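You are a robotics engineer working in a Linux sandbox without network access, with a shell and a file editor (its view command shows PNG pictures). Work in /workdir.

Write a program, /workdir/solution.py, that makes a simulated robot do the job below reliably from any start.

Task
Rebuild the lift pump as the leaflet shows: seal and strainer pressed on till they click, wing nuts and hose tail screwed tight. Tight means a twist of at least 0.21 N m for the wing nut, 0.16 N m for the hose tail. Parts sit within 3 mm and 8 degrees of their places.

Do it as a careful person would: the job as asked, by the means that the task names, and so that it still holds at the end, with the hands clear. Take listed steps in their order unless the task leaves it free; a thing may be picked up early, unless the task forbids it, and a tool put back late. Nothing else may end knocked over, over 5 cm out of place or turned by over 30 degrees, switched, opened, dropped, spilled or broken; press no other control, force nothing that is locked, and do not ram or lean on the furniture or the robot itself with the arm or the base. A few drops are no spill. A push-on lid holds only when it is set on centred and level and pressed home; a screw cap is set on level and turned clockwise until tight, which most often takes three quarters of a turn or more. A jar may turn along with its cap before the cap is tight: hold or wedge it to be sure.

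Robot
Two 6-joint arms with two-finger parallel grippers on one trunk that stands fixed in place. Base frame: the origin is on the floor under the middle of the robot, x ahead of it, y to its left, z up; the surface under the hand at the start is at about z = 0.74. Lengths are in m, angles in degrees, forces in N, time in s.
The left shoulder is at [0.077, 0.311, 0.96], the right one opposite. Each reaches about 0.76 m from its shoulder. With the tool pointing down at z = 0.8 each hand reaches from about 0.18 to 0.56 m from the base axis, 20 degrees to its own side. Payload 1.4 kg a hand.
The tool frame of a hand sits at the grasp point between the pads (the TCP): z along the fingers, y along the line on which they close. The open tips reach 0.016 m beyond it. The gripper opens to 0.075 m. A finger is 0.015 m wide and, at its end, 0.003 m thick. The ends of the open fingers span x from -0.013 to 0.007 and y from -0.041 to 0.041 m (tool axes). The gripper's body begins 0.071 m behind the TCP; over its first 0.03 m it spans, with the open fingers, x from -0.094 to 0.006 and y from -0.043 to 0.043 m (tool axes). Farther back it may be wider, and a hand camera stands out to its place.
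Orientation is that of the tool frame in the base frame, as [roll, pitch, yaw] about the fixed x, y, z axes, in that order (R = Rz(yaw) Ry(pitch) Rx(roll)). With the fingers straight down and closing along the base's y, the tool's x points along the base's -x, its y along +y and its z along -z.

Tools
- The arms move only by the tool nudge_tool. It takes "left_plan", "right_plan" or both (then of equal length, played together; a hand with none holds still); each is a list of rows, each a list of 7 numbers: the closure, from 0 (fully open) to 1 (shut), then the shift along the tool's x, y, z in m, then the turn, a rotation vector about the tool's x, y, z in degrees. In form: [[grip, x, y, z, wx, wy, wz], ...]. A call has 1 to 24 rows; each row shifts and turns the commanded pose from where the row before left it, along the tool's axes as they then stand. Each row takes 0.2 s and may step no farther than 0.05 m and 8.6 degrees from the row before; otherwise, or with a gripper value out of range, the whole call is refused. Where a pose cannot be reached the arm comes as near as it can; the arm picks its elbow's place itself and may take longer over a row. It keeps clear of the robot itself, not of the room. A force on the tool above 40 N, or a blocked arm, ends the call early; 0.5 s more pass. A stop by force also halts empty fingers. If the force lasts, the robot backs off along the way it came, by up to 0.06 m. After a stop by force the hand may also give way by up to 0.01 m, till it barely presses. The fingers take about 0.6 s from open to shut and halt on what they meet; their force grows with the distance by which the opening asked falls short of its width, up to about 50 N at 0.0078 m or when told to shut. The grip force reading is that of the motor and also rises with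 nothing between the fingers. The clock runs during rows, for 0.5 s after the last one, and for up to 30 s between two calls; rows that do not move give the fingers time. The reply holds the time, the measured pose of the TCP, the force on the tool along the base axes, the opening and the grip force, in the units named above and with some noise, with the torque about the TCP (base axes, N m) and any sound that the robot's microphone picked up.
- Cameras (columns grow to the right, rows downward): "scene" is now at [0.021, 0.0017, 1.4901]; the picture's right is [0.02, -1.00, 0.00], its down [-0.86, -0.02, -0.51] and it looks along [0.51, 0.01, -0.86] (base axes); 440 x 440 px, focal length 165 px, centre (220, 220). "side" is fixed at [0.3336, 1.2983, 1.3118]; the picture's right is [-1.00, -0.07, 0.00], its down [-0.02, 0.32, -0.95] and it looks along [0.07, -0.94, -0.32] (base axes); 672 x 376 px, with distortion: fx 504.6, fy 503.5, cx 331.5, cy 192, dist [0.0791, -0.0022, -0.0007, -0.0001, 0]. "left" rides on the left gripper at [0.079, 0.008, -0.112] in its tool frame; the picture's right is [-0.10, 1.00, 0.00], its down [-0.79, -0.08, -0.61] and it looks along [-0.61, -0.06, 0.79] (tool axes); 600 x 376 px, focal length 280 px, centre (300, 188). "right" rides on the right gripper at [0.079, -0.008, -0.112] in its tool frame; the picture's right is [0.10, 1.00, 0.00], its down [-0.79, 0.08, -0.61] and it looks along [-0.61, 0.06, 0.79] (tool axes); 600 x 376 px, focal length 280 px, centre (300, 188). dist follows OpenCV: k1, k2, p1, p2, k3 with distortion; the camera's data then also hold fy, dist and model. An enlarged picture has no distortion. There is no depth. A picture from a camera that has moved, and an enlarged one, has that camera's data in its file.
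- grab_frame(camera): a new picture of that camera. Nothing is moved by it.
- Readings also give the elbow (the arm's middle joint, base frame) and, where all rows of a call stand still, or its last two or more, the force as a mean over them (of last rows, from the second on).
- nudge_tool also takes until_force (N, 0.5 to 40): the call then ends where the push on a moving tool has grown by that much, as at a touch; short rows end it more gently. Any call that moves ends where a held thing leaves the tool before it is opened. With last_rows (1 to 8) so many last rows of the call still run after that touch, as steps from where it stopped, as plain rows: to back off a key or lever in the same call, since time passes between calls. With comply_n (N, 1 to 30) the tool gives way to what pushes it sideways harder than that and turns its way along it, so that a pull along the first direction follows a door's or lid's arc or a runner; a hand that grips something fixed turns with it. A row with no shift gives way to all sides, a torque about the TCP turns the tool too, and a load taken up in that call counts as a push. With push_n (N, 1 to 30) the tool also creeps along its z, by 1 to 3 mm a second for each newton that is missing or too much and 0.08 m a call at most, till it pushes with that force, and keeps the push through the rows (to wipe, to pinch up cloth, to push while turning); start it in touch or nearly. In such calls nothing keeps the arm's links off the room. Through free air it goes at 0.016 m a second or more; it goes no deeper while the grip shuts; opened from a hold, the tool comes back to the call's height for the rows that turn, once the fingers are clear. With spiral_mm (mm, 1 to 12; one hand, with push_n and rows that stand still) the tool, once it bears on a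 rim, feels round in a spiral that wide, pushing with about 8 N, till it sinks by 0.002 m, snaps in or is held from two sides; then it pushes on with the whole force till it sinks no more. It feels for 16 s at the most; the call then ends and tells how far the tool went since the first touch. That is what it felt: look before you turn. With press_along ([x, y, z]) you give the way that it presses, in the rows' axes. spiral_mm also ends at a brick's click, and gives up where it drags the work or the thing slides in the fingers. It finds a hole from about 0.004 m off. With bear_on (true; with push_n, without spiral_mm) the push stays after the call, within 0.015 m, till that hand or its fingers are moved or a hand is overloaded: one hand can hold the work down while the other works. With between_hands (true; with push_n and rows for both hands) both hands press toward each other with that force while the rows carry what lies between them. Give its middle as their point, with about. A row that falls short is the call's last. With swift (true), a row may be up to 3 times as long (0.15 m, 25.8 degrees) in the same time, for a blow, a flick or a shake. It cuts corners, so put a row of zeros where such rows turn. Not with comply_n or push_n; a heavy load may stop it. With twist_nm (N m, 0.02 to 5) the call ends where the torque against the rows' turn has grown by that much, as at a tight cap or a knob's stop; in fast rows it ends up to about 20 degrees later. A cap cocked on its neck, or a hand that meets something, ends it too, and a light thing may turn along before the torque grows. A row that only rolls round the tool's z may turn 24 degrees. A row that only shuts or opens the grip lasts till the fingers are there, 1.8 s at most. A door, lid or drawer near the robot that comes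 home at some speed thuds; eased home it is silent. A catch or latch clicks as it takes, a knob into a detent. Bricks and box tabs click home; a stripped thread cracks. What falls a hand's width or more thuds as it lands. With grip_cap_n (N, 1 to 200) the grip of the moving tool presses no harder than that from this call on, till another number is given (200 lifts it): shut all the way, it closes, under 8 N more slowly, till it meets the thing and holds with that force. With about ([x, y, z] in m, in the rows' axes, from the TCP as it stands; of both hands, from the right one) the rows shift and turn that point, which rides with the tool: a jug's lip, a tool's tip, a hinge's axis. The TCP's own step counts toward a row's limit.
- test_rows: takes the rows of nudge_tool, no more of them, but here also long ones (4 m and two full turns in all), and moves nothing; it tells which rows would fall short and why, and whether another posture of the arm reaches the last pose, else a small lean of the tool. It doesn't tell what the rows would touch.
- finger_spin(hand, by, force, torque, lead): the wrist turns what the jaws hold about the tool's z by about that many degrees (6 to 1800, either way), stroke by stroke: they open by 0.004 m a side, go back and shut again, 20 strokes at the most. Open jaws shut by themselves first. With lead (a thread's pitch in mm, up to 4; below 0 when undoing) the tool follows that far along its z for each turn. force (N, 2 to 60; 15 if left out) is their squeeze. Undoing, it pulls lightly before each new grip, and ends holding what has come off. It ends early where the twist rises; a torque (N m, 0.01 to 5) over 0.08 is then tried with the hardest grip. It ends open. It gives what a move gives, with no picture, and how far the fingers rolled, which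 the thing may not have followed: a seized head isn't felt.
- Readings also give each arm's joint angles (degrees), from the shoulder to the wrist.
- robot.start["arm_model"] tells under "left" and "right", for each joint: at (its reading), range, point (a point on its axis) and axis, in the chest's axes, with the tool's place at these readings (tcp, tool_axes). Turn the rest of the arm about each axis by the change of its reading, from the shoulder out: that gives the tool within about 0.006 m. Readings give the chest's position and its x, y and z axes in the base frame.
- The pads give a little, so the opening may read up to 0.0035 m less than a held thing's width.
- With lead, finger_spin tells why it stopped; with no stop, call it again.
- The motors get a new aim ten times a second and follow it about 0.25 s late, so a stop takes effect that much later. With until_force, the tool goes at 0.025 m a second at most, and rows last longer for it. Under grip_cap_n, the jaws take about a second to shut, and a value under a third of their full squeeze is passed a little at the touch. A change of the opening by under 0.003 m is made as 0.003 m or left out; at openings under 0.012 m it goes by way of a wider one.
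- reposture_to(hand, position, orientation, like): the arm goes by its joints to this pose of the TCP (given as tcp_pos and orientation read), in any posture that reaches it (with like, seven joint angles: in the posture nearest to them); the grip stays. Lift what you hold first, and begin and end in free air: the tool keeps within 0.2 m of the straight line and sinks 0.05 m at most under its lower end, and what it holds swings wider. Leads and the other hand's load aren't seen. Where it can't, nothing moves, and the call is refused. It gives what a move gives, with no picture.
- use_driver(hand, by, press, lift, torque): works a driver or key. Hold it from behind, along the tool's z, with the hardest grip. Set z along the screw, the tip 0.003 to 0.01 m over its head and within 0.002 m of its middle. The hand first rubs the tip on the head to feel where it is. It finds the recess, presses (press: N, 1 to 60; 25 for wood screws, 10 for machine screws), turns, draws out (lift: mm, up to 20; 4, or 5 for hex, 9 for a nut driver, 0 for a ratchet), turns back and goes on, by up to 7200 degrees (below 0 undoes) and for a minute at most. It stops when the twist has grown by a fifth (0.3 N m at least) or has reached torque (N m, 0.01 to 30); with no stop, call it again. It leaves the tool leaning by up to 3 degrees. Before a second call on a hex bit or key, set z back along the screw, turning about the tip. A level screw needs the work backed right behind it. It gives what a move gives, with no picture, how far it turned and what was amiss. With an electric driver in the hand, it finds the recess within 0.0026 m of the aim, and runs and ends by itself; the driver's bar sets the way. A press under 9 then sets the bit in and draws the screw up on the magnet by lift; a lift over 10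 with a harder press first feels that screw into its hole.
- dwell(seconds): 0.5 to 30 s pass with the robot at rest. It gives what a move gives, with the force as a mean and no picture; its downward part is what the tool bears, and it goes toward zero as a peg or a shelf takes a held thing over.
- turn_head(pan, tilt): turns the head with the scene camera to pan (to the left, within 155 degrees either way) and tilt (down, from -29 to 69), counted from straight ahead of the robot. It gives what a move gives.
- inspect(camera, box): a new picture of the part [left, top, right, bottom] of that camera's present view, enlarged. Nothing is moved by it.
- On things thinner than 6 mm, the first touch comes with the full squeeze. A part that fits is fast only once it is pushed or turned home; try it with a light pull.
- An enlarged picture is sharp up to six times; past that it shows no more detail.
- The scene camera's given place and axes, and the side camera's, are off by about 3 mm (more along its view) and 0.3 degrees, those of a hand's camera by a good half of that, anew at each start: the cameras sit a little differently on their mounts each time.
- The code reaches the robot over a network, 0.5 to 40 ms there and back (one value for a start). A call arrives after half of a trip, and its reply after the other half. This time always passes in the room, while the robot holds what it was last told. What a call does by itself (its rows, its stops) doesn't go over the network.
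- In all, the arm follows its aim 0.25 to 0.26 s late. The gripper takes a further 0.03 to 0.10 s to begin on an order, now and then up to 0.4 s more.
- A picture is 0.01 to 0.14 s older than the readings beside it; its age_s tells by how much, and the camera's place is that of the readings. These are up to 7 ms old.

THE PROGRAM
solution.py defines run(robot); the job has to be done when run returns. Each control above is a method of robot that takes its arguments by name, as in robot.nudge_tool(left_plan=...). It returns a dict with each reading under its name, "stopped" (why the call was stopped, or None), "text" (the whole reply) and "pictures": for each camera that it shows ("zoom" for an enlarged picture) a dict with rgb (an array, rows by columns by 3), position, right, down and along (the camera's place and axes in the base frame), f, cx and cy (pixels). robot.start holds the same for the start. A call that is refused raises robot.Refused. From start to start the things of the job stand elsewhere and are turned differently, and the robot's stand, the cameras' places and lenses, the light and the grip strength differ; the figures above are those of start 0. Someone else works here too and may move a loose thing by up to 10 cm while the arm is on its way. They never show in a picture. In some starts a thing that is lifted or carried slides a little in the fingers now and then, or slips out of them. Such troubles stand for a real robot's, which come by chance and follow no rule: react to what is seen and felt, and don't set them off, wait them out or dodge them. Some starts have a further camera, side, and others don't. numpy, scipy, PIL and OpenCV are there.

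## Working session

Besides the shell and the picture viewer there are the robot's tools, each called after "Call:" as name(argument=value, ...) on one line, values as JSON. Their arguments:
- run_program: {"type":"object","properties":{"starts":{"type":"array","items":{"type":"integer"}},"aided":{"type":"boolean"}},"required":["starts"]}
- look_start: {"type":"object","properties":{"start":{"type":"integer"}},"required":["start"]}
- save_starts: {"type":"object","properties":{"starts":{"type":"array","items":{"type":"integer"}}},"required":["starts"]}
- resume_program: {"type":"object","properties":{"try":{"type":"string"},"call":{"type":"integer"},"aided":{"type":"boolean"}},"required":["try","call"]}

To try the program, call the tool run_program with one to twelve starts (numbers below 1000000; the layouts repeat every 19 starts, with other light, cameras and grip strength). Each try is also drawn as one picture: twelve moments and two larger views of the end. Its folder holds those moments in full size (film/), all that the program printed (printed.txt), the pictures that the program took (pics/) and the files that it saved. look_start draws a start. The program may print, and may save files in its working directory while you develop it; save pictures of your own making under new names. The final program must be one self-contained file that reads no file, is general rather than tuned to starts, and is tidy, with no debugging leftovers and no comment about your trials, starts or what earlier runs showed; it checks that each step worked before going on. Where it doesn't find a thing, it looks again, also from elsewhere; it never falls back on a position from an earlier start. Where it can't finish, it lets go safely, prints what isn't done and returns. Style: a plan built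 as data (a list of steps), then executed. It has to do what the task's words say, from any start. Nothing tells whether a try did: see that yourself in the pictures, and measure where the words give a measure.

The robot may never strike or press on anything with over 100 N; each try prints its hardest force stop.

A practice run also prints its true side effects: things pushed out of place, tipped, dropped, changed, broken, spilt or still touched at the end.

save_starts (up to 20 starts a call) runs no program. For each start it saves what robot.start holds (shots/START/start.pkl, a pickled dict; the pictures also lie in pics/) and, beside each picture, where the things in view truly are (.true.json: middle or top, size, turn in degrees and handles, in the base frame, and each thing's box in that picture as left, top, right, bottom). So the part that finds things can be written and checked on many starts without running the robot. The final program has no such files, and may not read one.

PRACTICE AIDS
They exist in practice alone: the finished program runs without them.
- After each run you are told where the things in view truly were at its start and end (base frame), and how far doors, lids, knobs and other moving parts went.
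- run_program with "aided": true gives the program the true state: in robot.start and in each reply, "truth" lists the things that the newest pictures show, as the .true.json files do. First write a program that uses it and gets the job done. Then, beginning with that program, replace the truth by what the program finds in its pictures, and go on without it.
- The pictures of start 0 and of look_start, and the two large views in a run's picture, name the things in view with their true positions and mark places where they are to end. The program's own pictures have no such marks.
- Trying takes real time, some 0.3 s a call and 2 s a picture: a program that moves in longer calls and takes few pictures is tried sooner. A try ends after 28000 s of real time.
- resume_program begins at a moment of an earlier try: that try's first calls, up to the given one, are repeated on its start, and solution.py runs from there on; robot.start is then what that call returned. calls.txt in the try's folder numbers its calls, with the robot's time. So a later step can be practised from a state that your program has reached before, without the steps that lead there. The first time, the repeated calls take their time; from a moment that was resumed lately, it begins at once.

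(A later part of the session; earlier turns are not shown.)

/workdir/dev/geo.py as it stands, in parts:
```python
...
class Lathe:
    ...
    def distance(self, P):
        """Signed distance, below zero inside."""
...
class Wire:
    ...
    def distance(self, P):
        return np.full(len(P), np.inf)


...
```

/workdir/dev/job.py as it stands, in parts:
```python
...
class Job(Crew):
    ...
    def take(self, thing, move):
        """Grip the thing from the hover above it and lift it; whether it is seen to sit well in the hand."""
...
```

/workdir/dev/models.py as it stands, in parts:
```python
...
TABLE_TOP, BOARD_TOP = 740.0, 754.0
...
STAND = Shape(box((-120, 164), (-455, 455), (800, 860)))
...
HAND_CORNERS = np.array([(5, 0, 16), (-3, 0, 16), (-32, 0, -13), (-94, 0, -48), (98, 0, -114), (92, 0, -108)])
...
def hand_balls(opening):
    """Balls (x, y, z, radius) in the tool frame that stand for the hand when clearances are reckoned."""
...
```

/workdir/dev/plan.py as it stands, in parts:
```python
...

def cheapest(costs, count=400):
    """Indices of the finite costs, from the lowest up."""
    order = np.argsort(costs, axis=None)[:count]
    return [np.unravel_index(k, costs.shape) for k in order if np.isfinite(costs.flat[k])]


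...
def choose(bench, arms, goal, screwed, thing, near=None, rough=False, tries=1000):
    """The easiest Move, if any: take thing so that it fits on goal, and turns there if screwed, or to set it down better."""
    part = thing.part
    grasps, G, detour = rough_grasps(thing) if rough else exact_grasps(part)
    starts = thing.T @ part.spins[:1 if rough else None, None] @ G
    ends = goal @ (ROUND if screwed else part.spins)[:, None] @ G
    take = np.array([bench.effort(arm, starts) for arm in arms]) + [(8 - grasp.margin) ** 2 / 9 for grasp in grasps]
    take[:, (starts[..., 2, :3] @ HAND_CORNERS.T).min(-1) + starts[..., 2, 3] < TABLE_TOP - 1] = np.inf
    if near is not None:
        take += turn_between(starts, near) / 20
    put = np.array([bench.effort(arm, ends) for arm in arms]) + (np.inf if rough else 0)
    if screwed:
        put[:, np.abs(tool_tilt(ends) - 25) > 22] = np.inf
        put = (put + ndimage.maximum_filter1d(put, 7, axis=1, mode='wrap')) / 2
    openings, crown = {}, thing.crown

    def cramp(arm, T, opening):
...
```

```bash
cd /workdir && cat dev/job.py | sed -n 300,600p
```

```text
    def set_down(self, arm):
        """Put what the arm holds on a free spot."""
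        held, T = arm.held, set_down_pose(self.bench, arm, functools.partial(choose, *self.errand(), tries=200))
        self.travel(arm, shifted(T, 25 * EZ))
        self.sight_kit(arm, wide=True)
        arm.glide(T, step=6)
        arm.lower(2)
        arm.relax()
        self.bench.loose.insert(0, Thing(held.part, held.part.settled(T @ held.T)))
        self.rise(arm, min(held.grasp.width + 16, FULL_OPENING))

    def fitting_pose(self, arm, step, like=None):
        """The tool pose at which the held part is on its place, to be let go: one near like, or the best; or None."""
        held, seat = arm.held, self.seat(step, step.release)
        spins = np.array([spin(a) for a in range(0, 360, 2)]) if step.twist or held.part.period == 15 else held.part.spins
        T = seat @ spins @ inv(held.T)
        if like is not None:
            return T[turn_between(T, like).argmin()]
        opening = release_opening(held.grasp)
        if step.twist:
            low, high = free_turn(self.bench, arm, seat, inv(held.T), opening)
            return seat @ spin(high - 5) @ inv(held.T) if high - low > 60 else None
        for k in cheapest(self.bench.effort(arm, T)):
            if self.bench.clearance(arm, hand_balls(opening), T[k]) > -1:
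                return T[k]

    def feel_in(self, arm, T):
        """Lower the tool past T, stirring it if it is held up on a rim; whether it got there."""
        arm.lower(arm.tool()[2, 3] - T[2, 3] + 3.5)
        for radius in (4, 6, 8):
            if arm.tool()[2, 3] < T[2, 3]:
                break
            ring = [polar(radius, a, -4) for a in range(0, 451, 45)]
            arm.run([arm.joints(shifted(T, d)) for d in [*ring, -5 * EZ]])
        return arm.tool()[2, 3] < T[2, 3]

    def put_on(self, arm, step):
        """Put the held part on its place and let go; False if it is held so that it cannot go there."""
        def at(height):
            return shifted(T, (height - step.release) * EZ)

        for _ in range(4):
            T = self.fitting_pose(arm, step)
            if T is None:
                return False
            self.travel(arm, at(step.entry + 22))
            self.begun = True
            for height in (step.entry + 9, step.entry + 3):
                self.sight_kit(arm)
                if not self.sight_held(arm):
                    raise Trouble('the %s sits oddly in the hand' % step.part.name)
                T = self.fitting_pose(arm, step, like=T)
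                (arm.glide if height > step.entry + 5 else arm.settle)(at(height))
            if self.feel_in(arm, at(step.caught)):
                break
            arm.glide(at(step.entry + 22))
        else:
            raise Trouble('the %s does not go on' % step.part.name)
        if step.twist:
            self.start_thread(arm, step, T)
        else:
            arm.lower(arm.tool(arm.aim)[2, 3] - T[2, 3] + 3)
        self.rise(arm, release_opening(arm.held.grasp))
        return True

    def start_thread(self, arm, step, T):
        """Turn the held part on as far as the wrist goes, bearing on it lightly."""
        seat = self.seat(step, step.release)
        low, _ = free_turn(self.bench, arm, seat, inv(seat) @ T, release_opening(arm.held.grasp))
        sweep = (-low) % 360
        path = [arm.joints(turned(T, seat[:3, 3], -a * EZ)) for a in np.linspace(0, sweep, int(sweep / 12) + 2)[1:]]
        arm.run(arm.ahead(path + arm.lead(-2.5 * EZ)), 2)

    def find_on_seat(self, arm, step):
        """The step's part as the arm's camera sees it on its place, home or not; None if it is not there."""
        part, heights = step.part, np.linspace(step.seat, step.caught, int((step.caught - step.seat) / 6) + 2)
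        self.sight_kit(arm)
        picture = arm.look(apply(self.seat(step, heights.mean()), part.middle), part.radius + 14)
        guesses = [self.seat(step, z) @ spin(a) for z in heights for a in (range(0, 180, 10) if part is NUT else [0])]
        others = self.occluders(arm) + [(PUMP, self.bench.board)]
        result = trace(picture, part, guesses, 4, spread((0.4, 0.4, 4), (2, 2, 8)), others)
        off = gap(self.seat(step), result.T)
        if result.share > 0.22 and norm(off[:2]) < 2.5 and off[2] > -3 and angle_between(result.T[:3, 2], EZ) < 12:
            return Thing(part, result.T)

    def height(self, thing):
        return thing.T[2, 3] - BOARD_TOP

    def has_clicked(self):
        return any(sound in arm.heard for arm in self.arms for sound in ('snap', 'click'))

    def press(self, step, thing, most):
        """Press the part home with two fingertips, ever harder, till it clicks or with the force most."""
        bench, top = self.bench, apply(self.seat(step), 2 * step.part.middle)
        ways = [(arm, tool_pose(top, bearing(top - arm.chain.base[:3, 3]) + turn, tilt) @ pose((-5.5, 0, -16)))
                for arm in self.arms for turn in range(-60, 61, 15) for tilt in range(15, 46, 5)]
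        costs = np.array([bench.effort(arm, T) + self.is_parked(arm) for arm, T in ways])
        ways = [ways[k] for k, in cheapest(costs, 60)]
        free = [(arm, T) for arm, T in ways if bench.clearance(arm, hand_balls(step.press), T) > 1]
        if not free:
            raise Trouble('there is no room to press the %s' % step.part.name)
        (arm, T), touch = free[0], self.height(thing) - step.seat
        clear = max(touch, step.entry + BOARD_TOP - top[2])
        self.travel(arm, shifted(T, (clear + 20) * EZ))
        arm.grip(step.press)
        self.sight_kit(arm)
        arm.settle(shifted(T, (clear + 3) * EZ))
        if not self.feel_in(arm, shifted(T, max(touch + 2, clear - 3) * EZ)):
            raise Trouble('the fingertips do not reach the %s' % step.part.name)
        arm.lower(arm.tool(arm.aim)[2, 3] - T[2, 3] - touch + 5)
        try:
            for force in range(most % 5 + 5, most + 1, 5):
                arm.run([arm.q + arm.lead(-force * EZ)], 0.4)
                if step.click and self.has_clicked():
                    break
        except Stopped:
            pass
        arm.relax()
        self.rise(arm)
        arm.grip(FULL_OPENING - 15)
        return arm

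    def screw(self, step, thing):
        """Turn the part, looking at it before each stroke, till it has proved tight in two different grips."""
        seat, ways = self.seat(step), []
        for arm in self.arms:
            for tilt in range(10, 46, 5):
                hold = tool_pose(7.5 * EZ, 0, tilt) @ pose((1.5 - tilt / 8, 0, -13))
                low, high = free_turn(self.bench, arm, shifted(seat, 3 * EZ), hold, TURNING_OPENING)
                ways.append((min(high - low, 215) - abs(tilt - 17) - 15 * self.is_parked(arm), arm, hold, low, high))
        _, arm, hold, low, high = max(ways, key=lambda way: way[0])
        if high - low < 70:
            raise Trouble('there is no room to turn the %s' % step.part.name)

        def tool(yaw, lift=0.0):
            return shifted(seat, (rest + lift) * EZ) @ spin(yaw) @ hold

        def arc(start, end, lift=0.0):
            return [arm.joints(tool(yaw, lift)) for yaw in np.linspace(start, end, int(abs(end - start) / 20) + 2)[1:]]

        rest = least = self.height(thing) - step.seat
        arm.grip(TURNING_OPENING)
        self.travel(arm, tool(high, 30))
        arm.glide(tool(high, 3))
        idle, firm, end = 0, 0, low
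        while idle < 1300:
            thing = self.find_on_seat(arm, step)
            if not thing:
                raise Trouble('the %s is not on its thread' % step.part.name)
            rest, start = self.height(thing) - step.seat, high
            gently = rest < 3 or firm
            if step.part is NUT:
                square = high - (high - bearing((inv(seat) @ thing.T)[:3, 0]) + 12) % 90 + 12
                start = min(high, square if gently and square > low + 35 else square + 12)
            if firm and start < end + 45 and start > low + 120:
                start -= 90
            idle, least = (0, rest) if rest < least - 0.5 else (idle + max(start - low, 90), least)
            grip = [*arc(high, start), arm.joints(tool(start)), 0]
            turn = list(arc(start, low) + arm.lead(-(2.5 if rest > step.release - step.seat - 1.5 else 0.5) * EZ))
            try:
                arm.run(arm.ahead(grip if gently else grip + turn), 3, squeeze=HARD if gently else 30)
                twist = self.tighten(arm, step, turn, firm) if gently else 0
            except Stopped:
                if arm.opening > 3:
                    raise
                twist = 0
                arm.let_go(TURNING_OPENING)
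            firm = firm + (twist > step.twist + 0.05) if twist > step.twist - 0.05 else 0
            if firm == 2:
                self.rise(arm)
                return arm
            end = low + (bearing((inv(seat) @ arm.tool() @ inv(hold))[:3, 0]) - low + 30) % 360 - 30
            arm.follow([TURNING_OPENING, arm.joints(tool(end, 3)), *arc(end, high, 3)], 3)
        raise Trouble('the %s does not screw down' % step.part.name)

    def tighten(self, arm, step, turn, firm):
        """Turn till the twist rises, unless the part was firm before, then in small steps till it is tight; the twist."""
        width, most = arm.opening, 0
        if not firm:
            with contextlib.suppress(Stopped):
                arm.run(arm.ahead(turn), 2, twist_nm=0.15)
                return 0
        T, axis = arm.tool(), self.seat(step)[:3, 3]
        with contextlib.suppress(Stopped):
            for angle in np.arange(3, min(turn_between(T, arm.tool(turn[-1])) + 8, 30 if firm else 50), 3.5):
                if most > step.twist + 0.13 or abs(arm.opening - width) > 1.5:
                    break
                arm.run([arm.joints(turned(T, axis, -angle * EZ))])
                most = max(most, arm.wringing())
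        arm.let_go(TURNING_OPENING)
        return most

    def bring(self, step):
        """Fetch the step's part, turning it upright on the way if need be, and put it on its place; the arm that did."""
        for _ in range(7):
            thing = self.locate(step.part)
            move = self.reach_for(thing)
            if self.take(thing, move) and move.direct and self.put_on(move.arm, step):
                return move.arm
            self.set_down(move.arm)
        raise Trouble('the %s does not come into a good grip' % step.part.name)

    def carry_out(self, step):
        """One step of the plan, or what is left of it."""
        part, thing = step.part, None
        if self.begun:
            arm = self.go_and_see(Thing(part, self.seat(step, step.caught)).crown)
            thing = arm and self.find_on_seat(arm, step)
        if not thing:
            for arm in self.arms:
                arm.heard = ''
            arm = self.bring(step)
            thing = self.find_on_seat(arm, step)
        if thing and step.twist:
            thing = self.find_on_seat(self.screw(step, thing), step)
        for most in (27, 31, 34) if step.press else ():
            if thing and (self.height(thing) > step.seat + 1.5 or step.click and not self.has_clicked()):
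                thing = self.find_on_seat(self.press(step, thing, most), step)
        if not thing or self.height(thing) > step.seat + 2.2:
            raise Trouble('the %s is not home' % part.name)
        self.bench.built.append(thing)
        self.todo, self.begun = self.todo[1:], False

    def get_ready(self, again):
        """Find everything and calibrate both arms; again means with the head turned otherwise."""
        self.bench = None
        self.robot.turn_head(pan=(0, 6, -6)[again % 3], tilt=(60, 55, 65)[again % 3])
        self.survey()
        for arm in self.arms:
            self.calibrate(arm)

    def recover(self):
        """Free both hands, whatever they were at, and park them."""
        for arm in self.arms:
            if self.is_parked(arm) and not arm.held:
                continue
            arm.relax()
            if not arm.held or arm.opening < 3:
                arm.held = None
                arm.grip(min(max(arm.opening + 12, 30), FULL_OPENING))
            if self.bench and self.bench.clearance(arm, self.balls(arm), arm.tool()) < 15:
                self.rise(arm)
            if arm.held:
                self.set_down(arm)
            self.park(arm)

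    def persist(self, action):
        """Try an action, which is told how often it has failed, till it succeeds; whether it did."""
        for failures in range(TRIES):
            try:
                if failures:
                    self.recover()
                action(failures)
                return True
            except Exception as trouble:
                print('Trouble:', trouble)
        return False

    def work(self):
        going = self.persist(self.get_ready)
        while going and self.todo:
            going = self.persist(lambda failures: self.carry_out(self.todo[0]))
        self.persist(lambda failures: self.recover())
        if self.todo:
            print('Not done:', ', '.join(step.part.name for step in self.todo))
        else:
            print('The pump is rebuilt.')


def run(robot):
    Job(robot).work()
```

```bash
cd /workdir && cat t49.py t50.py; cat dev/arm.py
```

```text
from t44 import *
for i in (7, 17, 0, 5, 13):
    job = setup(i); b = job.bench; job.todo = PLAN[4:]
    b.loose = [t for t in b.loose if t.part not in (SEAL, IMPELLER, GASKET, COVER)]; b.built = [Thing(s.part, job.seat(s)) for s in PLAN[:4]]
    for t in [t for t in b.loose if t.part is NUT]:
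        r = choose(*job.errand(), t, rough=True); m = choose(*job.errand(), t); m5 = choose(*job.errand(), t, tries=6000)
        f = lambda m: m and '%s %s c%.0f w%.0f' % (m.arm.hand[0], tl(m.start), m.cost, m.opening - m.grasp.width)
        print(i, t.middle.round(), (t.middle - b.board[:3, 3]).round()[:2], t.T[2, :3].round(2), 'axis %.0f' % bearing(t.T[:3, 2]), 'gap %.1f' % b.gaps(apply(t.T, NUT.points)).min(), '|', f(m), '|', f(m5), '| rough', f(r))
from t44 import *
job = setup(7); b = job.bench; job.todo = PLAN[4:]
b.loose = [t for t in b.loose if t.part not in (SEAL, IMPELLER, GASKET, COVER)]; b.built = [Thing(s.part, job.seat(s)) for s in PLAN[:4]]
t = [t for t in b.loose if t.part is NUT][1]
grasps, G, detour = rough_grasps(t); starts = t.T @ G
out = []
for arm in job.arms:
    e = b.effort(arm, starts)
    for k in np.flatnonzero(np.isfinite(e)):
        B = hand_balls(grasps[k].width + 2); T = shifted(starts[k], 2 * EZ); P = apply(T, B[:, :3])
        c = b.clearance(arm, B, T, t)
        if c > -6: out.append((c, arm.hand, tl(T), grasps[k].spot, e[k], detour[k], (STAND.distance(P) - B[:, 3]).min(), b.gaps(P, B[:, 3]).min()))
for o in sorted(out, key=lambda o: -o[0])[:14]: print('%.1f %s %s %s e%.0f d%.0f stand %.1f kit %.1f' % o)


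# ---------------------------------------------------------------- one arm, calibrated by its own camera

FULL_OPENING, HARD = 75.0, 200.0
FRICTION = np.array([0.15, 0.33, 0.25, 0.2, 0.22, 0.22])
STIFFNESS = np.array([70, 70, 70, 14, 10, 10.0])
ELBOW_KNEES = np.array([66, 56, 46])
# What parts the true pose from the reading: joint offsets, sag under weight, backlash, the stand, the
# camera's mount, a rest that holds only near the present posture, and a drift as the elbow stretches.
ERROR_MEAN = np.r_[[0] * 6, 0, 0.02, 0, 0.3, 0.6, 0, -0.15, -0.04, -0.01, -0.03, -0.06, -0.06, [0] * 27]
ERROR_SPREAD = np.r_[1, 1, 1, 3.5, 2, 2, 0, 0.06, 0.1, 0.3, 0.6, 0.8, [0.04] * 6, 14, 7, 5, 0.7, 1, 0.7,
                     [1.6] * 3, [0.2] * 3, [0.45] * 3, [0.08] * 3, [0.25, 0.15, 0.06] * 3]
MOUNT, REST = slice(24, 30), slice(30, 36)


class Trouble(Exception):
    """A step that went otherwise than planned."""


class Stopped(Trouble):
    """A move that ended early."""


class Arm:
    """Poses given to it and told by it are the true ones of the fingers, in the bench's frame."""

    def __init__(self, robot, hand):
        self.robot, self.hand = robot, hand
        self.chain = Chain(robot.start, hand)
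        self.view = robot.start['pictures'][hand]
        self.lens = inv(read_pose(robot.start, hand)) @ camera_pose(self.view)
        self.error, self.cov = ERROR_MEAN.copy(), np.diag(ERROR_SPREAD ** 2)
        self.q = self.aim = self.chain.inverse(read_pose(robot.start, hand))
        self.way, self.trim = np.zeros(6), np.zeros(6)
        self.closure, self.cap, self.adrift = 0.0, HARD, False
        self.wood, self.held, self.heard = None, None, ''
        self.note(robot.start)

    def tool(self, q=None, error=None):
        q, error = self.q if q is None else q, self.error if error is None else error
        offset, sag, slack, stand, _, rest = error[:36].reshape(6, 6)
        T = self.chain.forward(q + offset + sag * self.chain.load(q + offset) + slack * self.way)
        T = moved(self.chain.base, stand) @ inv(self.chain.base) @ T @ moved(np.eye(4), rest)
        return shifted(T, np.maximum(ELBOW_KNEES - q[2], 0) @ error[36:].reshape(3, 3))

    def mount(self, error=None):
        return moved(np.eye(4), (self.error if error is None else error)[MOUNT]) @ self.lens

    def camera(self, error=None):
        return self.tool(None, error) @ self.mount(error)

    def rough_joints(self, T, rounds=1):
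        """Joint readings for one tool pose or an array of them, but for sag and backlash."""
        offset, _, _, stand, _, rest = self.error[:36].reshape(6, 6)
        level = self.chain.base @ inv(moved(self.chain.base, stand))
        T, drift = T @ inv(moved(np.eye(4), rest)), np.zeros(np.shape(T))
        for _ in range(rounds + 1):
            q = self.chain.inverse(level @ (T - drift)) - offset
            drift[..., :3, 3] = np.maximum(ELBOW_KNEES - q[..., 2:3], 0) @ self.error[36:].reshape(3, 3)
            if not drift.any():
                break
        return q

    def joints(self, T, way=None):
        offset, sag, slack = self.error[:18].reshape(3, 6)
        q = self.rough_joints(T, 6)
        if np.isnan(q).any():
            raise Trouble('a pose is out of reach')
        return q - sag * self.chain.load(q + offset) - slack * (self.way if way is None else way)

    def note(self, reply):
        """Take in the readings of a reply."""
        q = self.chain.inverse(read_pose(reply, self.hand))
        if np.isnan(q).any():
            q = np.array(reply[self.hand + '_joint angles'])[JOINTS]
        decay = np.ones(len(self.error))
        decay[REST] = np.exp(-norm(q - self.q) / 25)
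        self.error = self.error * decay
        self.cov = self.cov * np.outer(decay, decay) + np.diag((1 - decay ** 2) * ERROR_SPREAD ** 2)
        self.q, self.opening = q, reply[self.hand + '_opening'] * 1000
        self.twist = reply[self.hand + '_wrist_torque'][2]
        self.heard += str(reply.get('heard') or '')
        return reply

    def rows(self, path, pace):
        """Rows that lead the motors' aim through path: joint angles, or a number for a new opening."""
        rows, limit = [], np.array([49.5, 8.55]) * pace
        for goal in path:
            if np.isscalar(goal):
                self.closure, goal = float(np.clip(1 - goal / FULL_OPENING, 0, 1)), self.aim
            for count in range(1, 200):
                poses = [self.chain.forward(q) for q in np.linspace(self.aim, goal, count + 1)]
                steps = np.array([gap(np.eye(4), inv(a) @ b) for a, b in zip(poses, poses[1:])]).round(5)
                if (norm(steps.reshape(-1, 2, 3)) < limit).all() and np.abs(goal - self.aim).max() < 14 * pace * count:
                    break
            rows += [[self.closure, *(step[:3] / 1000).tolist(), *step[3:].tolist()] for step in steps]
            self.way, self.aim = np.clip(self.way + (goal - self.aim) / FRICTION, -1, 1), goal
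        return rows

    def run(self, path, pace=1.0, squeeze=None, **options):
        """Aim the motors along path at a pace of up to 3; squeeze sets the grip's limit in N."""
        rows = self.rows(path, pace)
        if pace > 1:
            options['swift'] = True
        if squeeze not in (None, self.cap):
            options['grip_cap_n'] = self.cap = squeeze
        for first in range(0, len(rows), 24):
            reply = self.note(self.robot.nudge_tool(**{self.hand + '_plan': rows[first:first + 24]}, **options))
            if reply['stopped'] or 'short' in reply['text']:
                miss = norm(gap(self.tool(), self.tool(self.aim)).reshape(2, 3)).max()
                self.aim, self.adrift = self.q, True
                if reply['stopped'] or miss > 6:
                    raise Stopped(reply['stopped'] or 'the arm fell short')
                return

    def regain(self):
        """In free air: make the motors' aim known again after a call that ended early."""
        if self.adrift:
            T, self.adrift = self.chain.forward(self.aim), False
            self.note(self.robot.reposture_to(
                hand=self.hand, position=(T[:3, 3] / 1000).tolist(),
                orientation=Rotation.from_matrix(T[:3, :3]).as_euler('xyz', degrees=True).tolist()))

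    def ahead(self, path):
        """The aims that bring the joints through path, ahead of it by what friction takes."""
        way, q, aims = self.way, self.q, []
        for goal in path:
            if not np.isscalar(goal):
                way, q = np.clip(way + (goal - q) / FRICTION, -1, 1), goal
                goal = goal + FRICTION * way
            aims.append(goal)
        return aims

    def follow(self, path, pace=1.0):
        """Bring the joints through path and come to rest gently."""
        last = path[-1] - [self.q, *path][-2]
        size = np.abs(last).max()
        brakes = [path[-1] - last * short / size for short in (1.3, 0.4) if size > 1.5 * short]
        self.run(self.ahead([*path[:-1], *brakes, path[-1]]), pace)

    def glide(self, T, step=25.0):
        """Go to T in a straight line."""
        start = self.tool()
        d = gap(start, T)
        count = int(max(norm(d[:3]) / step, norm(d[3:]) / 8)) + 1
        self.follow([self.joints(moved(start, d * i / count)) for i in range(1, count + 1)])

    def settle(self, T, within=0.7, tries=3):
        """Come down on T, each joint from one side, again and again till the tool is within so many mm."""
        drop = self.joints(T) - self.joints(shifted(T, 8 * EZ))
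        way = np.where(np.abs(drop) > 0.1, np.sign(drop), 1)
        run_up = way * np.maximum(np.abs(drop), (0.6, 0.9, 0.9, 0.9, 0.9, 0.9))
        for _ in range(tries):
            goal = self.joints(T, way)
            aim = goal + (FRICTION + self.trim) * way
            self.run([aim - run_up * share - 2 * FRICTION * way * (share == 1) for share in (1, 1, 0.6, 0.3, 0)])
            self.trim = np.clip(self.trim + 0.4 * (goal - self.q) * way, -0.3, 0.4)
            if norm(gap(self.tool(), T)[:3] * (1, 1, 0.5)) < within:
                break

    def lead(self, force):
        """How far the aim must lead the joints for the tool to exert a force."""
        here = self.chain.forward(self.q)
        J = np.array([gap(here, self.chain.forward(self.q + d))[:3] / 0.01 for d in 0.01 * np.eye(6)])
        return np.degrees(J @ np.degrees(force) / 1000 / STIFFNESS)

    def wringing(self):
        """The clockwise torque about the vertical that the hand surely exerts: by its last joint's lag and by the reading."""
        lag = np.radians((self.aim - self.q)[5] - 1) * STIFFNESS[5]
        return min(lag / -self.tool()[2, 2], self.twist + 0.08)

    def lower(self, depth):
        """Move the motors' aim straight down, gently."""
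        T = self.tool()
        lag, count = self.aim - self.joints(T), int(abs(depth) / 3) + 2
        self.run([lag + self.joints(shifted(T, -depth * EZ * i / count)) for i in range(1, count + 1)])

    def relax(self):
        """Stop pushing and twisting."""
        self.run([self.q], 0.5)

    def grip(self, opening, squeeze=HARD):
        self.run([opening], squeeze=squeeze)

    def let_go(self, opening):
        self.relax()
        self.grip(opening)
        self.regain()

    def look(self, point=None, radius=0.0):
        """A picture by the hand's camera, enlarged to a ball round point if one is given."""
        here = Picture(self.view, self.camera())
        half = 0 if point is None else np.clip(radius * here.f / max(here.local(point)[2], 60), 31, 188)
        if point is None or half == 188:
            shot = self.robot.grab_frame(camera=self.hand)['pictures'][self.hand]
        else:
            half = half * here.size / here.size[1]
            middle = np.clip(here.project(point), half, here.size - half)
            box = np.round(np.r_[middle - half, middle + half]).astype(int).tolist()
            shot = self.robot.inspect(camera=self.hand, box=box)['pictures']['zoom']
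        q = self.chain.inverse(camera_pose(shot) @ inv(self.lens))
        self.q = self.q if np.isnan(q).any() else q
        return Picture(shot, self.camera(), self.wood)

    def learn(self, pictures, shape, T, place, others=(), least=0.4):
        """Correct the arm's errors by pictures of a shape known to be at T; place(error) is the camera's pose."""
        at = place(self.error)
        pictures = [picture.but(at=at) for picture in pictures]

        def seeming(error):
            return gap(T, at @ inv(place(error)) @ T)

        H = np.array([seeming(self.error + d) / 0.01 for d in 0.01 * np.eye(len(self.error))]).T
        widest = min(pictures, key=lambda picture: picture.f)
        surprise = np.zeros(len(self.error))
        surprise[REST] = 5, 5, 5, 0.5, 0.5, 0.5
        for cov, needed in ((self.cov, least), (self.cov + np.diag(surprise ** 2), least + 0.1)):
            S = H @ cov @ H.T + spread(0.02, 0.005)
            doubt = np.sqrt(np.trace(S[:3, :3])) * widest.f / norm(T[:3, 3] - at[:3, 3])
            guess = T
            if doubt > 3:
                rolls = (0,) if doubt < 20 else (-6, -4, -2, 0, 2, 4, 6)
                guesses = [moved(T, np.r_[0, 0, 0, at[:3, 2] * a]) for a in rolls]
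                found = search(widest.shrunk(3), shape, guesses, min(doubt, 27), others)
                guess = fit([widest], shape, found[0][1], T, S, others, (8, 5, 3)).T if found else T
            result = fit(pictures, shape, guess, T, S, others, (8, 5, 3, 3))
            d, weight = gap(T, result.T), np.linalg.inv(S)
            if result.share > needed and d @ weight @ d < 50:
                gain = cov @ H.T @ weight
                for _ in range(3):
                    self.error = self.error + gain @ (d - seeming(self.error))
                self.cov = cov - gain @ (S - np.linalg.inv(result.info + weight)) @ gain.T
                return True
        return False
```

```bash
cd /workdir && cat dev/geo.py | sed -n 1,242p; cat dev/kin.py
```

```text
import collections
import contextlib
import copy
import functools

import cv2
import numpy as np
from scipy import ndimage
from scipy.spatial import ConvexHull
from scipy.spatial.transform import Rotation

EX, EY, EZ = np.eye(3)


# ---------------------------------------------------------------- poses (mm, degrees)

def rot(vec):
    """Rotation matrix of a rotation vector in degrees."""
    return cv2.Rodrigues(np.radians(np.asarray(vec, float)))[0]


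def rotvec(R):
    return np.degrees(Rotation.from_matrix(R).as_rotvec())


def pose(p=(0, 0, 0), R=None):
    T = np.eye(4)
    T[:3, 3] = p
    if R is not None:
        T[:3, :3] = R
    return T


def spin(angle):
    return pose(R=rot(EZ * angle))


def turned(T, centre, vec):
    """T turned by the rotation vector vec about the point centre."""
    return pose(centre, rot(vec)) @ pose(-centre) @ T


def inv(T):
    return pose(-T[:3, :3].T @ T[:3, 3], T[:3, :3].T)


def apply(T, P):
    return np.asarray(P, float) @ T[:3, :3].T + T[:3, 3]


def grid(*axes):
    """Points at all combinations of the values along the axes."""
    return np.stack(np.meshgrid(*axes, indexing='ij'), -1).astype(float)


def shifted(T, d):
    return pose(T[:3, 3] + d, T[:3, :3])


def moved(T, d):
    """T shifted by d[:3] and turned by d[3:] about its own origin, both along the outer axes."""
    return pose(T[:3, 3] + d[:3], rot(d[3:]) @ T[:3, :3])


def gap(A, B):
    """The d for which moved(A, d) is B."""
    return np.r_[B[:3, 3] - A[:3, 3], rotvec(B[:3, :3] @ A[:3, :3].T)]


def norm(v):
    return np.linalg.norm(v, axis=-1)


def unit(v):
    return v / np.maximum(norm(v), 1e-12)[..., None]


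def wrap(angle, period=360.0):
    return (angle + period / 2) % period - period / 2


def polar(r, angle, z=0.0):
    return np.array([r * np.cos(np.radians(angle)), r * np.sin(np.radians(angle)), z])


def bearing(v):
    return np.degrees(np.arctan2(v[1], v[0]))


def angle_between(a, b):
    return np.degrees(np.arccos(np.clip(unit(a) @ unit(b), -1, 1)))


def rot_onto(a, b):
    """The smallest rotation that takes the direction a to b."""
    return rot(unit(np.cross(a, b) + 1e-9 * EX) * angle_between(a, b))


# ---------------------------------------------------------------- solids

class Lathe:
    """Solid of revolution about a vertical axis; the profile (r, z) runs anticlockwise."""

    def __init__(self, profile, at=(0, 0), rings=None):
        self.a = np.array(profile, float)
        self.b = np.roll(self.a, -1, 0)
        self.at = np.array([at[0], at[1], 0.0])
        self.rings = range(len(self.a)) if rings is None else rings

    def edges(self, eye, step):
        """Points and tangents along the rims and along the outline seen from eye."""
        e = eye - self.at
        P, D = [], []
        for r, z in self.a[list(self.rings)]:
            if r > 0:
                t = np.linspace(0, 2 * np.pi, max(12, int(2 * np.pi * r / step)), endpoint=False)
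                P.append(np.c_[r * np.cos(t), r * np.sin(t), z + 0 * t])
                D.append(np.c_[-np.sin(t), np.cos(t), 0 * t])
        for (r0, z0), (r1, z1) in zip(self.a, self.b):
            if z1 - z0 > 0.9 and max(r0, r1) > 0:
                c = (r0 + (r1 - r0) / (z1 - z0) * (e[2] - z0)) / max(np.hypot(e[0], e[1]), 1e-6)
                n = max(1, int((z1 - z0) / step))
                s = (np.arange(n)[:, None] + 0.5) / n
                for side in (-1, 1) if abs(c) < 1 else ():
                    t = bearing(e) + side * np.degrees(np.arccos(c))
                    p, q = polar(r0, t, z0), polar(r1, t, z1)
                    P.append(p + s * (q - p))
                    D.append(np.tile(unit(q - p), (n, 1)))
        if not P:
            return np.zeros((0, 3)), np.zeros((0, 3))
        return np.vstack(P) + self.at, np.vstack(D)

    def blocks(self, P, U, near, far):
        """Whether the rays from P along U meet the surface between the distances near and far."""
        P = P - self.at
        hit = np.zeros(len(P), bool)
        uu, pu, pp = (U[:, :2] ** 2).sum(1), (P[:, :2] * U[:, :2]).sum(1), (P[:, :2] ** 2).sum(1)
        with np.errstate(all='ignore'):
            for (r0, z0), (r1, z1) in zip(self.a, self.b):
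                if abs(z1 - z0) < 1e-6:
                    t = (z0 - P[:, 2]) / U[:, 2]
                    r = np.sqrt(pp + 2 * t * pu + t * t * uu)
                    hit |= (t > near) & (t < far) & (r >= min(r0, r1)) & (r <= max(r0, r1))
                elif max(r0, r1) > 0:
                    k = (r1 - r0) / (z1 - z0)
                    m, n = r0 + k * (P[:, 2] - z0), k * U[:, 2]
                    A, B = uu - n * n, pu - m * n
                    root = np.sqrt(B * B - A * (pp - m * m))
                    for t in ((-B - root) / A, (-B + root) / A):
                        z = P[:, 2] + t * U[:, 2]
                        hit |= (t > near) & (t < far) & (z >= min(z0, z1)) & (z <= max(z0, z1))
        return hit

    def distance(self, P):
        """Signed distance, below zero inside."""
        Q = np.c_[norm(P[:, :2] - self.at[:2]) + 1e-9, P[:, 2]][:, None] - self.a
        d = self.b - self.a
        s = np.clip((Q * d).sum(2) / (d * d).sum(1), 0, 1)
        on_axis = (self.a[:, 0] == 0) & (self.b[:, 0] == 0)
        dist = norm(Q - s[..., None] * d)[:, ~on_axis].min(1)
        crosses = (Q[..., 1] >= 0) != (Q[..., 1] >= d[:, 1])
        right = (Q[..., 0] * d[:, 1] - Q[..., 1] * d[:, 0]) * d[:, 1] < 0
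        return np.where((crosses & right).sum(1) % 2, -dist, dist)


class Wire:
    """A line through some corners, which hides nothing."""

    def __init__(self, corners):
        self.corners = np.array(corners, float)
        self.lines = [(i, i + 1) for i in range(len(corners) - 1)]

    def edges(self, eye, step):
        P, D = [np.zeros((0, 3))], [np.zeros((0, 3))]
        for i, j in self.lines:
            p, q = self.corners[i], self.corners[j]
            n = int(norm(q - p) / step + 0.4)
            P.append(p + (np.arange(n)[:, None] + 0.5) / max(n, 1) * (q - p))
            D.append(np.tile(unit(q - p), (n, 1)))
        return np.vstack(P), np.vstack(D)

    def blocks(self, P, U, near, far):
        return np.zeros(len(P), bool)

    def distance(self, P):
        return np.full(len(P), np.inf)


class Convex(Wire):
    """Convex hull of some corners."""

    def __init__(self, corners, drawn=True):
        super().__init__(corners)
        hull = ConvexHull(self.corners)
        self.planes = np.unique(hull.equations.round(6), axis=0)
        self.lines = sorted({tuple(sorted(set(hull.simplices[i]) & set(hull.simplices[j])))
                             for i, near in enumerate(hull.neighbors) for j in near
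                             if drawn and hull.equations[i, :3] @ hull.equations[j, :3] < 0.97})

    def blocks(self, P, U, near, far):
        height, rate = P @ self.planes[:, :3].T + self.planes[:, 3], U @ self.planes[:, :3].T
        t = -height / np.where(np.abs(rate) < 1e-9, 1e-9, rate)
        enter = np.where(rate <= -1e-9, t, near).max(1)
        return np.minimum(np.where(rate > -1e-9, t, np.inf).min(1), far) > np.maximum(enter, near)

    def distance(self, P):
        return (P @ self.planes[:, :3].T + self.planes[:, 3]).max(1)


def box(xs, ys, zs, turn=0.0, drawn=True):
    return Convex(apply(spin(turn), [(x, y, z) for x in xs for y in ys for z in zs]), drawn)


def tube(inner, outer, z0, z1, at=(0, 0)):
    return Lathe([(inner, z0), (outer, z0), (outer, z1), (inner, z1)], at)


class Shape:
    """A union of solids."""

    def __init__(self, *solids):
        self.solids = solids

    def distance(self, P):
        return np.min([s.distance(P) for s in self.solids], 0)

    def hides(self, P, eye, T=np.eye(4)):
        """Whether the shape, at the pose T, stands between the points P and the eye."""
        P, eye = apply(inv(T), P), apply(inv(T), eye)
        U, far = unit(eye - P), norm(eye - P)
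        return np.any([s.blocks(P, U, 0.25, far) for s in self.solids], 0)

    def visible_edges(self, eye, step, wanted=None):
        found = [s.edges(eye, step) for s in self.solids]
        P, D = np.vstack([p for p, _ in found]), np.vstack([d for _, d in found])
        owner = np.repeat(np.arange(len(found)), [len(p) for p, _ in found])
        keep = np.ones(len(P), bool) if wanted is None else wanted(P)
        keep[keep] = ~self.hides(P[keep], eye)
        for i, s in enumerate(self.solids):
            others = keep & (owner != i)
            keep[others] = s.distance(P[others]) > 0.05
        return P[keep], D[keep]


# ---------------------------------------------------------------- arm kinematics

JOINTS = [0, 1, 3, 4, 5, 6]


def camera_pose(shot):
    axes = np.stack([shot['right'], shot['down'], shot['along']], 1)
    return pose(np.array(shot['position']) * 1000, Rotation.from_matrix(axes).as_matrix())


def read_pose(reply, hand):
    R = Rotation.from_euler('xyz', reply[hand + '_orientation'], degrees=True).as_matrix()
    return pose(np.array(reply[hand + '_tcp_pos']) * 1000, R)


def tool_pose(p, yaw, tilt):
    """Fingers down, leaning by tilt toward the bearing yaw, the camera behind them."""
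    return pose(p, rot(EZ * yaw) @ rot(-EY * tilt) @ np.diag([-1.0, 1.0, -1.0]))


class Chain:
    """Kinematics of an arm: a turret, three joints in its plane (as complex numbers), wrist yaw and roll."""

    def __init__(self, start, hand):
        model = start['arm_model'][hand]
        home = np.array(model['at'])[JOINTS]
        points, axes = np.array(model['point'])[JOINTS] * 1000, np.array(model['axis'])[JOINTS]
        self.low, self.high = np.array(model['range'])[JOINTS].T
        self.base = pose(np.array(start['chest position']) * 1000, np.array(start['chest axes']).T) @ pose(points[0])
        wrist = points[5] + axes[5] * ((points[4] - points[5]) @ axes[5])
        x, _, z = apply(spin(-home[0] * axes[0, 2]), np.array([*points[1:4], wrist]) - points[0]).T
        self.shoulder = x[0] + 1j * z[0]
        self.bones = np.diff(x + 1j * z) * np.exp(1j * np.radians(np.cumsum(home[1:4])))
        self.wrist = np.array(model['tool_axes']) @ (wrist - np.array(model['tcp']) * 1000)

    def knuckles(self, q):
        bones = self.bones * np.exp(-1j * np.radians(np.cumsum(q[1:4])))
        return self.shoulder + np.r_[0, np.cumsum(bones)]

    def forward(self, q):
        wrist = self.knuckles(q)[3]
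        R = rot(EY * sum(q[1:4])) @ rot(EX * (q[4] - 90)) @ rot(EZ * q[5])
        return self.base @ spin(q[0]) @ pose((wrist.real, 0, wrist.imag), R) @ pose(-self.wrist)

    def inverse(self, T):
        """Joint angles for one pose or an array of poses; NaN where out of reach."""
        T = inv(self.base) @ T @ pose(self.wrist)
        turret = np.arctan2(T[..., 1, 3], T[..., 0, 3])
        c, s = np.cos(turret)[..., None], np.sin(turret)[..., None]
        X, Y, Z = c * T[..., 0, :] + s * T[..., 1, :], c * T[..., 1, :] - s * T[..., 0, :], T[..., 2, :]
        pitch = np.arctan2(X[..., 2], Z[..., 2]) % (2 * np.pi)
        span = X[..., 3] + 1j * Z[..., 3] - self.shoulder - self.bones[2] * np.exp(-1j * pitch)
        a, b = self.bones[:2]
        with np.errstate(invalid='ignore'):
            upper = np.angle(span) + np.arccos((abs(span) ** 2 + abs(a) ** 2 - abs(b) ** 2) / (2 * abs(span) * abs(a)))
            fore = np.angle(span - abs(a) * np.exp(1j * upper))
            first, second = np.angle(a) - upper, np.angle(b) - fore
            return np.degrees(np.stack([turret, first, second - first, pitch - second,
                                        np.arccos(Y[..., 2]), np.arctan2(Y[..., 0], Y[..., 1])], -1))

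    def leeway(self, q):
        """Degrees to the nearest joint limit, the stretched elbow included."""
        stretched = np.degrees(np.angle(self.bones[1] / self.bones[0]))
        room = np.minimum(q - self.low, self.high - q).min(-1)
        return np.nan_to_num(np.minimum(room, (q[..., 2] - stretched - 15) / 2), nan=-99)

    def load(self, q):
        """Rough torques of gravity about the joints, in N m."""
        T = inv(self.base @ spin(q[0])) @ self.forward(q)
        r = self.knuckles(q).real
        hand = apply(T, (-35, 0, -100))
        masses, reach = np.array([1.5, 1.0, 0.85, 0.75]), np.r_[(r[:-1] + r[1:]) / 2, hand[0]]
        torque = 0.75 * np.cross(hand - (r[3], 0, hand[2]), -EZ)
        return 0.00981 * np.r_[0, [masses[i:] @ (reach[i:] - r[i]) for i in range(3)],
                               torque @ rot(EY * sum(q[1:4]))[:, 0], torque @ T[:3, 2]]
```

```bash
cd /workdir && python3 - <<'E'
import re
p='dev/plan.py'; s=open(p).read()
s=s.replace("""    take[:, (starts[..., 2, :3] @ HAND_CORNERS.T).min(-1) + starts[..., 2, 3] < TABLE_TOP - 1] = np.inf
""","""    take[:, plainly_blocked(starts)] = np.inf
""")
s=s.replace('''def cheapest(costs, count=400):''','''def plainly_blocked(T):
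    """For an array of tool poses: whether the hand is in the table, or its body in the robot's stand."""
    blocked = (T[..., 2, :3] @ HAND_CORNERS.T).min(-1) + T[..., 2, 3] < TABLE_TOP - 1
    for *centre, r in hand_balls(0)[hand_balls(0)[:, 3] >= 10]:
        blocked |= STAND.distance((T @ [*centre, 1]).reshape(-1, 4)[:, :3]).reshape(blocked.shape) < r - 1
    return blocked


def cheapest(costs, count=400):''')
open(p,'w').write(s)
E
export OMP_NUM_THREADS=1; time python3 t49.py; cat t44.py
```

```text
7 [229. -88. 761.] [-118. -106.] [ 0.01  1.   -0.01] axis -114 gap -0.0 | r yaw   66 tilt   0 side  -1 c33 w16 | r yaw   66 tilt   0 side  -1 c33 w16 | rough r yaw   48 tilt  10 side  -0 c32 w16
7 [ 203. -169.  747.] [-145. -187.] [-0.01  1.   -0.02] axis 47 gap -0.3 | None | None | rough r yaw    0 tilt -10 side   0 c36 w16
7 [441.  70. 761.] [93. 52.] [ 0.01  1.   -0.  ] axis -44 gap -0.0 | l yaw  -44 tilt  -0 side   0 c30 w16 | l yaw  -44 tilt  -0 side   0 c30 w16 | rough r yaw  -60 tilt -20 side  -0 c29 w16
17 [443. -72. 761.] [ 48. -86.] [0.03 1.   0.01] axis -115 gap 0.0 | r yaw   65 tilt  49 side  -2 c22 w16 | r yaw   65 tilt  49 side  -2 c22 w16 | rough r yaw   60 tilt  50 side   0 c21 w16
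17 [ 363. -304.  747.] [ -31. -318.] [-0.35  0.94  0.01] axis 90 gap -0.0 | r yaw   90 tilt -10 side  -3 c27 w16 | r yaw   90 tilt -10 side  -3 c27 w16 | rough l yaw  -84 tilt  50 side  -0 c25 w16
17 [254.  64. 747.] [-141.   50.] [ 0.04  1.   -0.02] axis 5 gap 0.1 | l yaw    6 tilt  -1 side -15 c49 w6 | l yaw    6 tilt  -1 side -15 c49 w6 | rough l yaw    0 tilt  -0 side  -0 c36 w16
0 [ 380. -250.  762.] [-122. -270.] [0.23 0.97 0.1 ] axis -56 gap 0.2 | r yaw  -57 tilt -24 side  -4 c22 w16 | r yaw  -57 tilt -24 side  -4 c22 w16 | rough r yaw  -60 tilt -20 side   0 c21 w16
0 [583. -45. 761.] [ 81. -66.] [-0.02  1.   -0.01] axis 104 gap -0.1 | r yaw  -75 tilt   1 side  18 c57 w6 | r yaw  -75 tilt   1 side  18 c57 w6 | rough r yaw   48 tilt  35 side  -0 c35 w16
0 [ 631. -165.  760.] [ 128. -185.] [ 0.01  0.88 -0.48] axis -40 gap -0.2 | r yaw  -40 tilt  41 side   0 c46 w16 | r yaw  -40 tilt  41 side   0 c46 w16 | rough r yaw   12 tilt  35 side   0 c40 w16
5 [279. -77. 760.] [-113.  -92.] [ 0.01  0.94 -0.34] axis 138 gap -0.3 | l yaw  -42 tilt  10 side  -0 c34 w16 | l yaw  -42 tilt  10 side  -0 c34 w16 | rough l yaw  -48 tilt  20 side   0 c33 w16
5 [498. -61. 761.] [106. -76.] [-0.06  1.    0.02] axis 83 gap -0.2 | l yaw  -97 tilt  49 side   3 c24 w16 | l yaw  -97 tilt  49 side   3 c24 w16 | rough l yaw  -96 tilt  50 side   0 c23 w16
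5 [ 239. -123.  747.] [-153. -138.] [-0.05  1.   -0.  ] axis 135 gap -0.0 | l yaw  -45 tilt   0 side   3 c34 w16 | l yaw  -45 tilt   0 side   3 c34 w16 | rough l yaw  -84 tilt  10 side   0 c33 w16
13 [ 243. -217.  747.] [-155. -245.] [ 0.02  0.91 -0.41] axis 159 gap 0.5 | r yaw  -22 tilt  -6 side  -1 c38 w16 | r yaw  -22 tilt  -6 side  -1 c38 w16 | rough l yaw  -72 tilt  20 side  -0 c36 w16
13 [ 290. -285.  747.] [-108. -314.] [-0.02  0.91 -0.42] axis 91 gap 0.5 | l yaw  -89 tilt  45 side   1 c34 w16 | l yaw  -89 tilt  45 side   1 c34 w16 | rough l yaw  -84 tilt  50 side   0 c31 w16
13 [ 475. -296.  747.] [  77. -324.] [-0.04  1.   -0.01] axis 78 gap -0.1 | r yaw   78 tilt  -1 side  -2 c32 w16 | r yaw   78 tilt  -1 side  -2 c32 w16 | rough r yaw  -96 tilt  35 side   0 c28 w16
import sys; sys.path.insert(0,'/workdir/dev')
from vw import *
ST = {**pickle.load(open('statesa.pkl','rb')), **pickle.load(open('statesb.pkl','rb'))}
class R: pass
def tl(T): return 'yaw %4.0f tilt %3.0f side %3.0f' % (bearing(np.cross(T[:3, 1], EZ)), tool_tilt(T), np.degrees(np.arcsin(T[2, 1])))
def setup(i):
    r = R(); r.start = pickle.load(open(f'shots/{i}/start.pkl', 'rb')); job = Job(r); S = ST[i]
    b = job.bench = Bench(S['board']); b.table, b.open_ground, b.leaflet = S['table'], S['open_ground'], S['leaflet']; b.loose = [Thing(PARTS[k], T) for k, T in S['loose']]
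    return job
def rest(part, T, bench):
    k = part.leans(T[2, :3]).argmin(); tilt = part.rests[k][0]
    ups = part.spins[:, :3, :3] @ rot(EX * tilt)[2]; u = ups[(ups @ T[2, :3]).argmax()]
    w = T[:3, :3] @ u; Rn = rot(unit(np.cross(w, EZ) + 1e-9 * EX) * angle_between(w, EZ)) @ T[:3, :3]
    m = apply(T, part.middle); return shifted(part.standing(Rn), [m[0], m[1], bench.ground(m)[0]])
if __name__ == '__main__':
  for i in [int(a) for a in sys.argv[1].split(',')]:
    job = setup(i); b = job.bench; print('==', i, b.board[:2, 3].round())
    for step in PLAN:
        part = step.part; things = [t for t in b.loose if t.part is part]
        if not things: print('   no', part.name); continue
        thing = things[0]; line = '  %-9s' % part.name
        try:
          for n in range(5):
            t0 = time.time(); goal, tilts = job.seat(step, step.release), (5, 38) if step.twist else (-30, 75)
            m = next_move(b, job.arms, goal, bool(step.twist), thing)
            if not m: raise Trouble('no move')
            arm = m.arm
            line += ' [t%.0f] %s %s w%.0f+%.0f (%.1f,%.1f) c%.0f %.1fs' % (angle_between(thing.T[:3, 2], EZ), arm.hand[0], tl(m.start), m.grasp.width, m.opening - m.grasp.width, m.grasp.spot[0], 16 - m.grasp.spot[2], m.cost, time.time() - t0)
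            arm.held = Thing(part, inv(m.grasp.T), m.grasp); b.loose.remove(thing)
            t0 = time.time()
            T = job.fitting_pose(arm, step) if m.direct else None
            if T is not None: line += ' => %s %.1fs' % (tl(T), time.time() - t0); break
            T = set_down_pose(b, arm, lambda t: choose(b, job.arms, goal, bool(step.twist), t, tries=200)); P = T @ arm.held.T
            line += ' %s-> down tilt %.0f lean %.0f %.1fs\n           ' % ('NOFIT' if m.direct else '', tool_tilt(T), angle_between(P[:3, 2], EZ), time.time() - t0)
            thing = Thing(part, part.settled(P)); b.loose.insert(0, thing)
        except Trouble as e: line += ' TROUBLE %s' % e; b.loose = [t for t in b.loose if t is not thing]
        for a in job.arms: a.held = None
        b.built.append(Thing(part, job.seat(step)))
        print(line)
real	0m24.924s
user	0m23.658s
sys	0m0.393s
```

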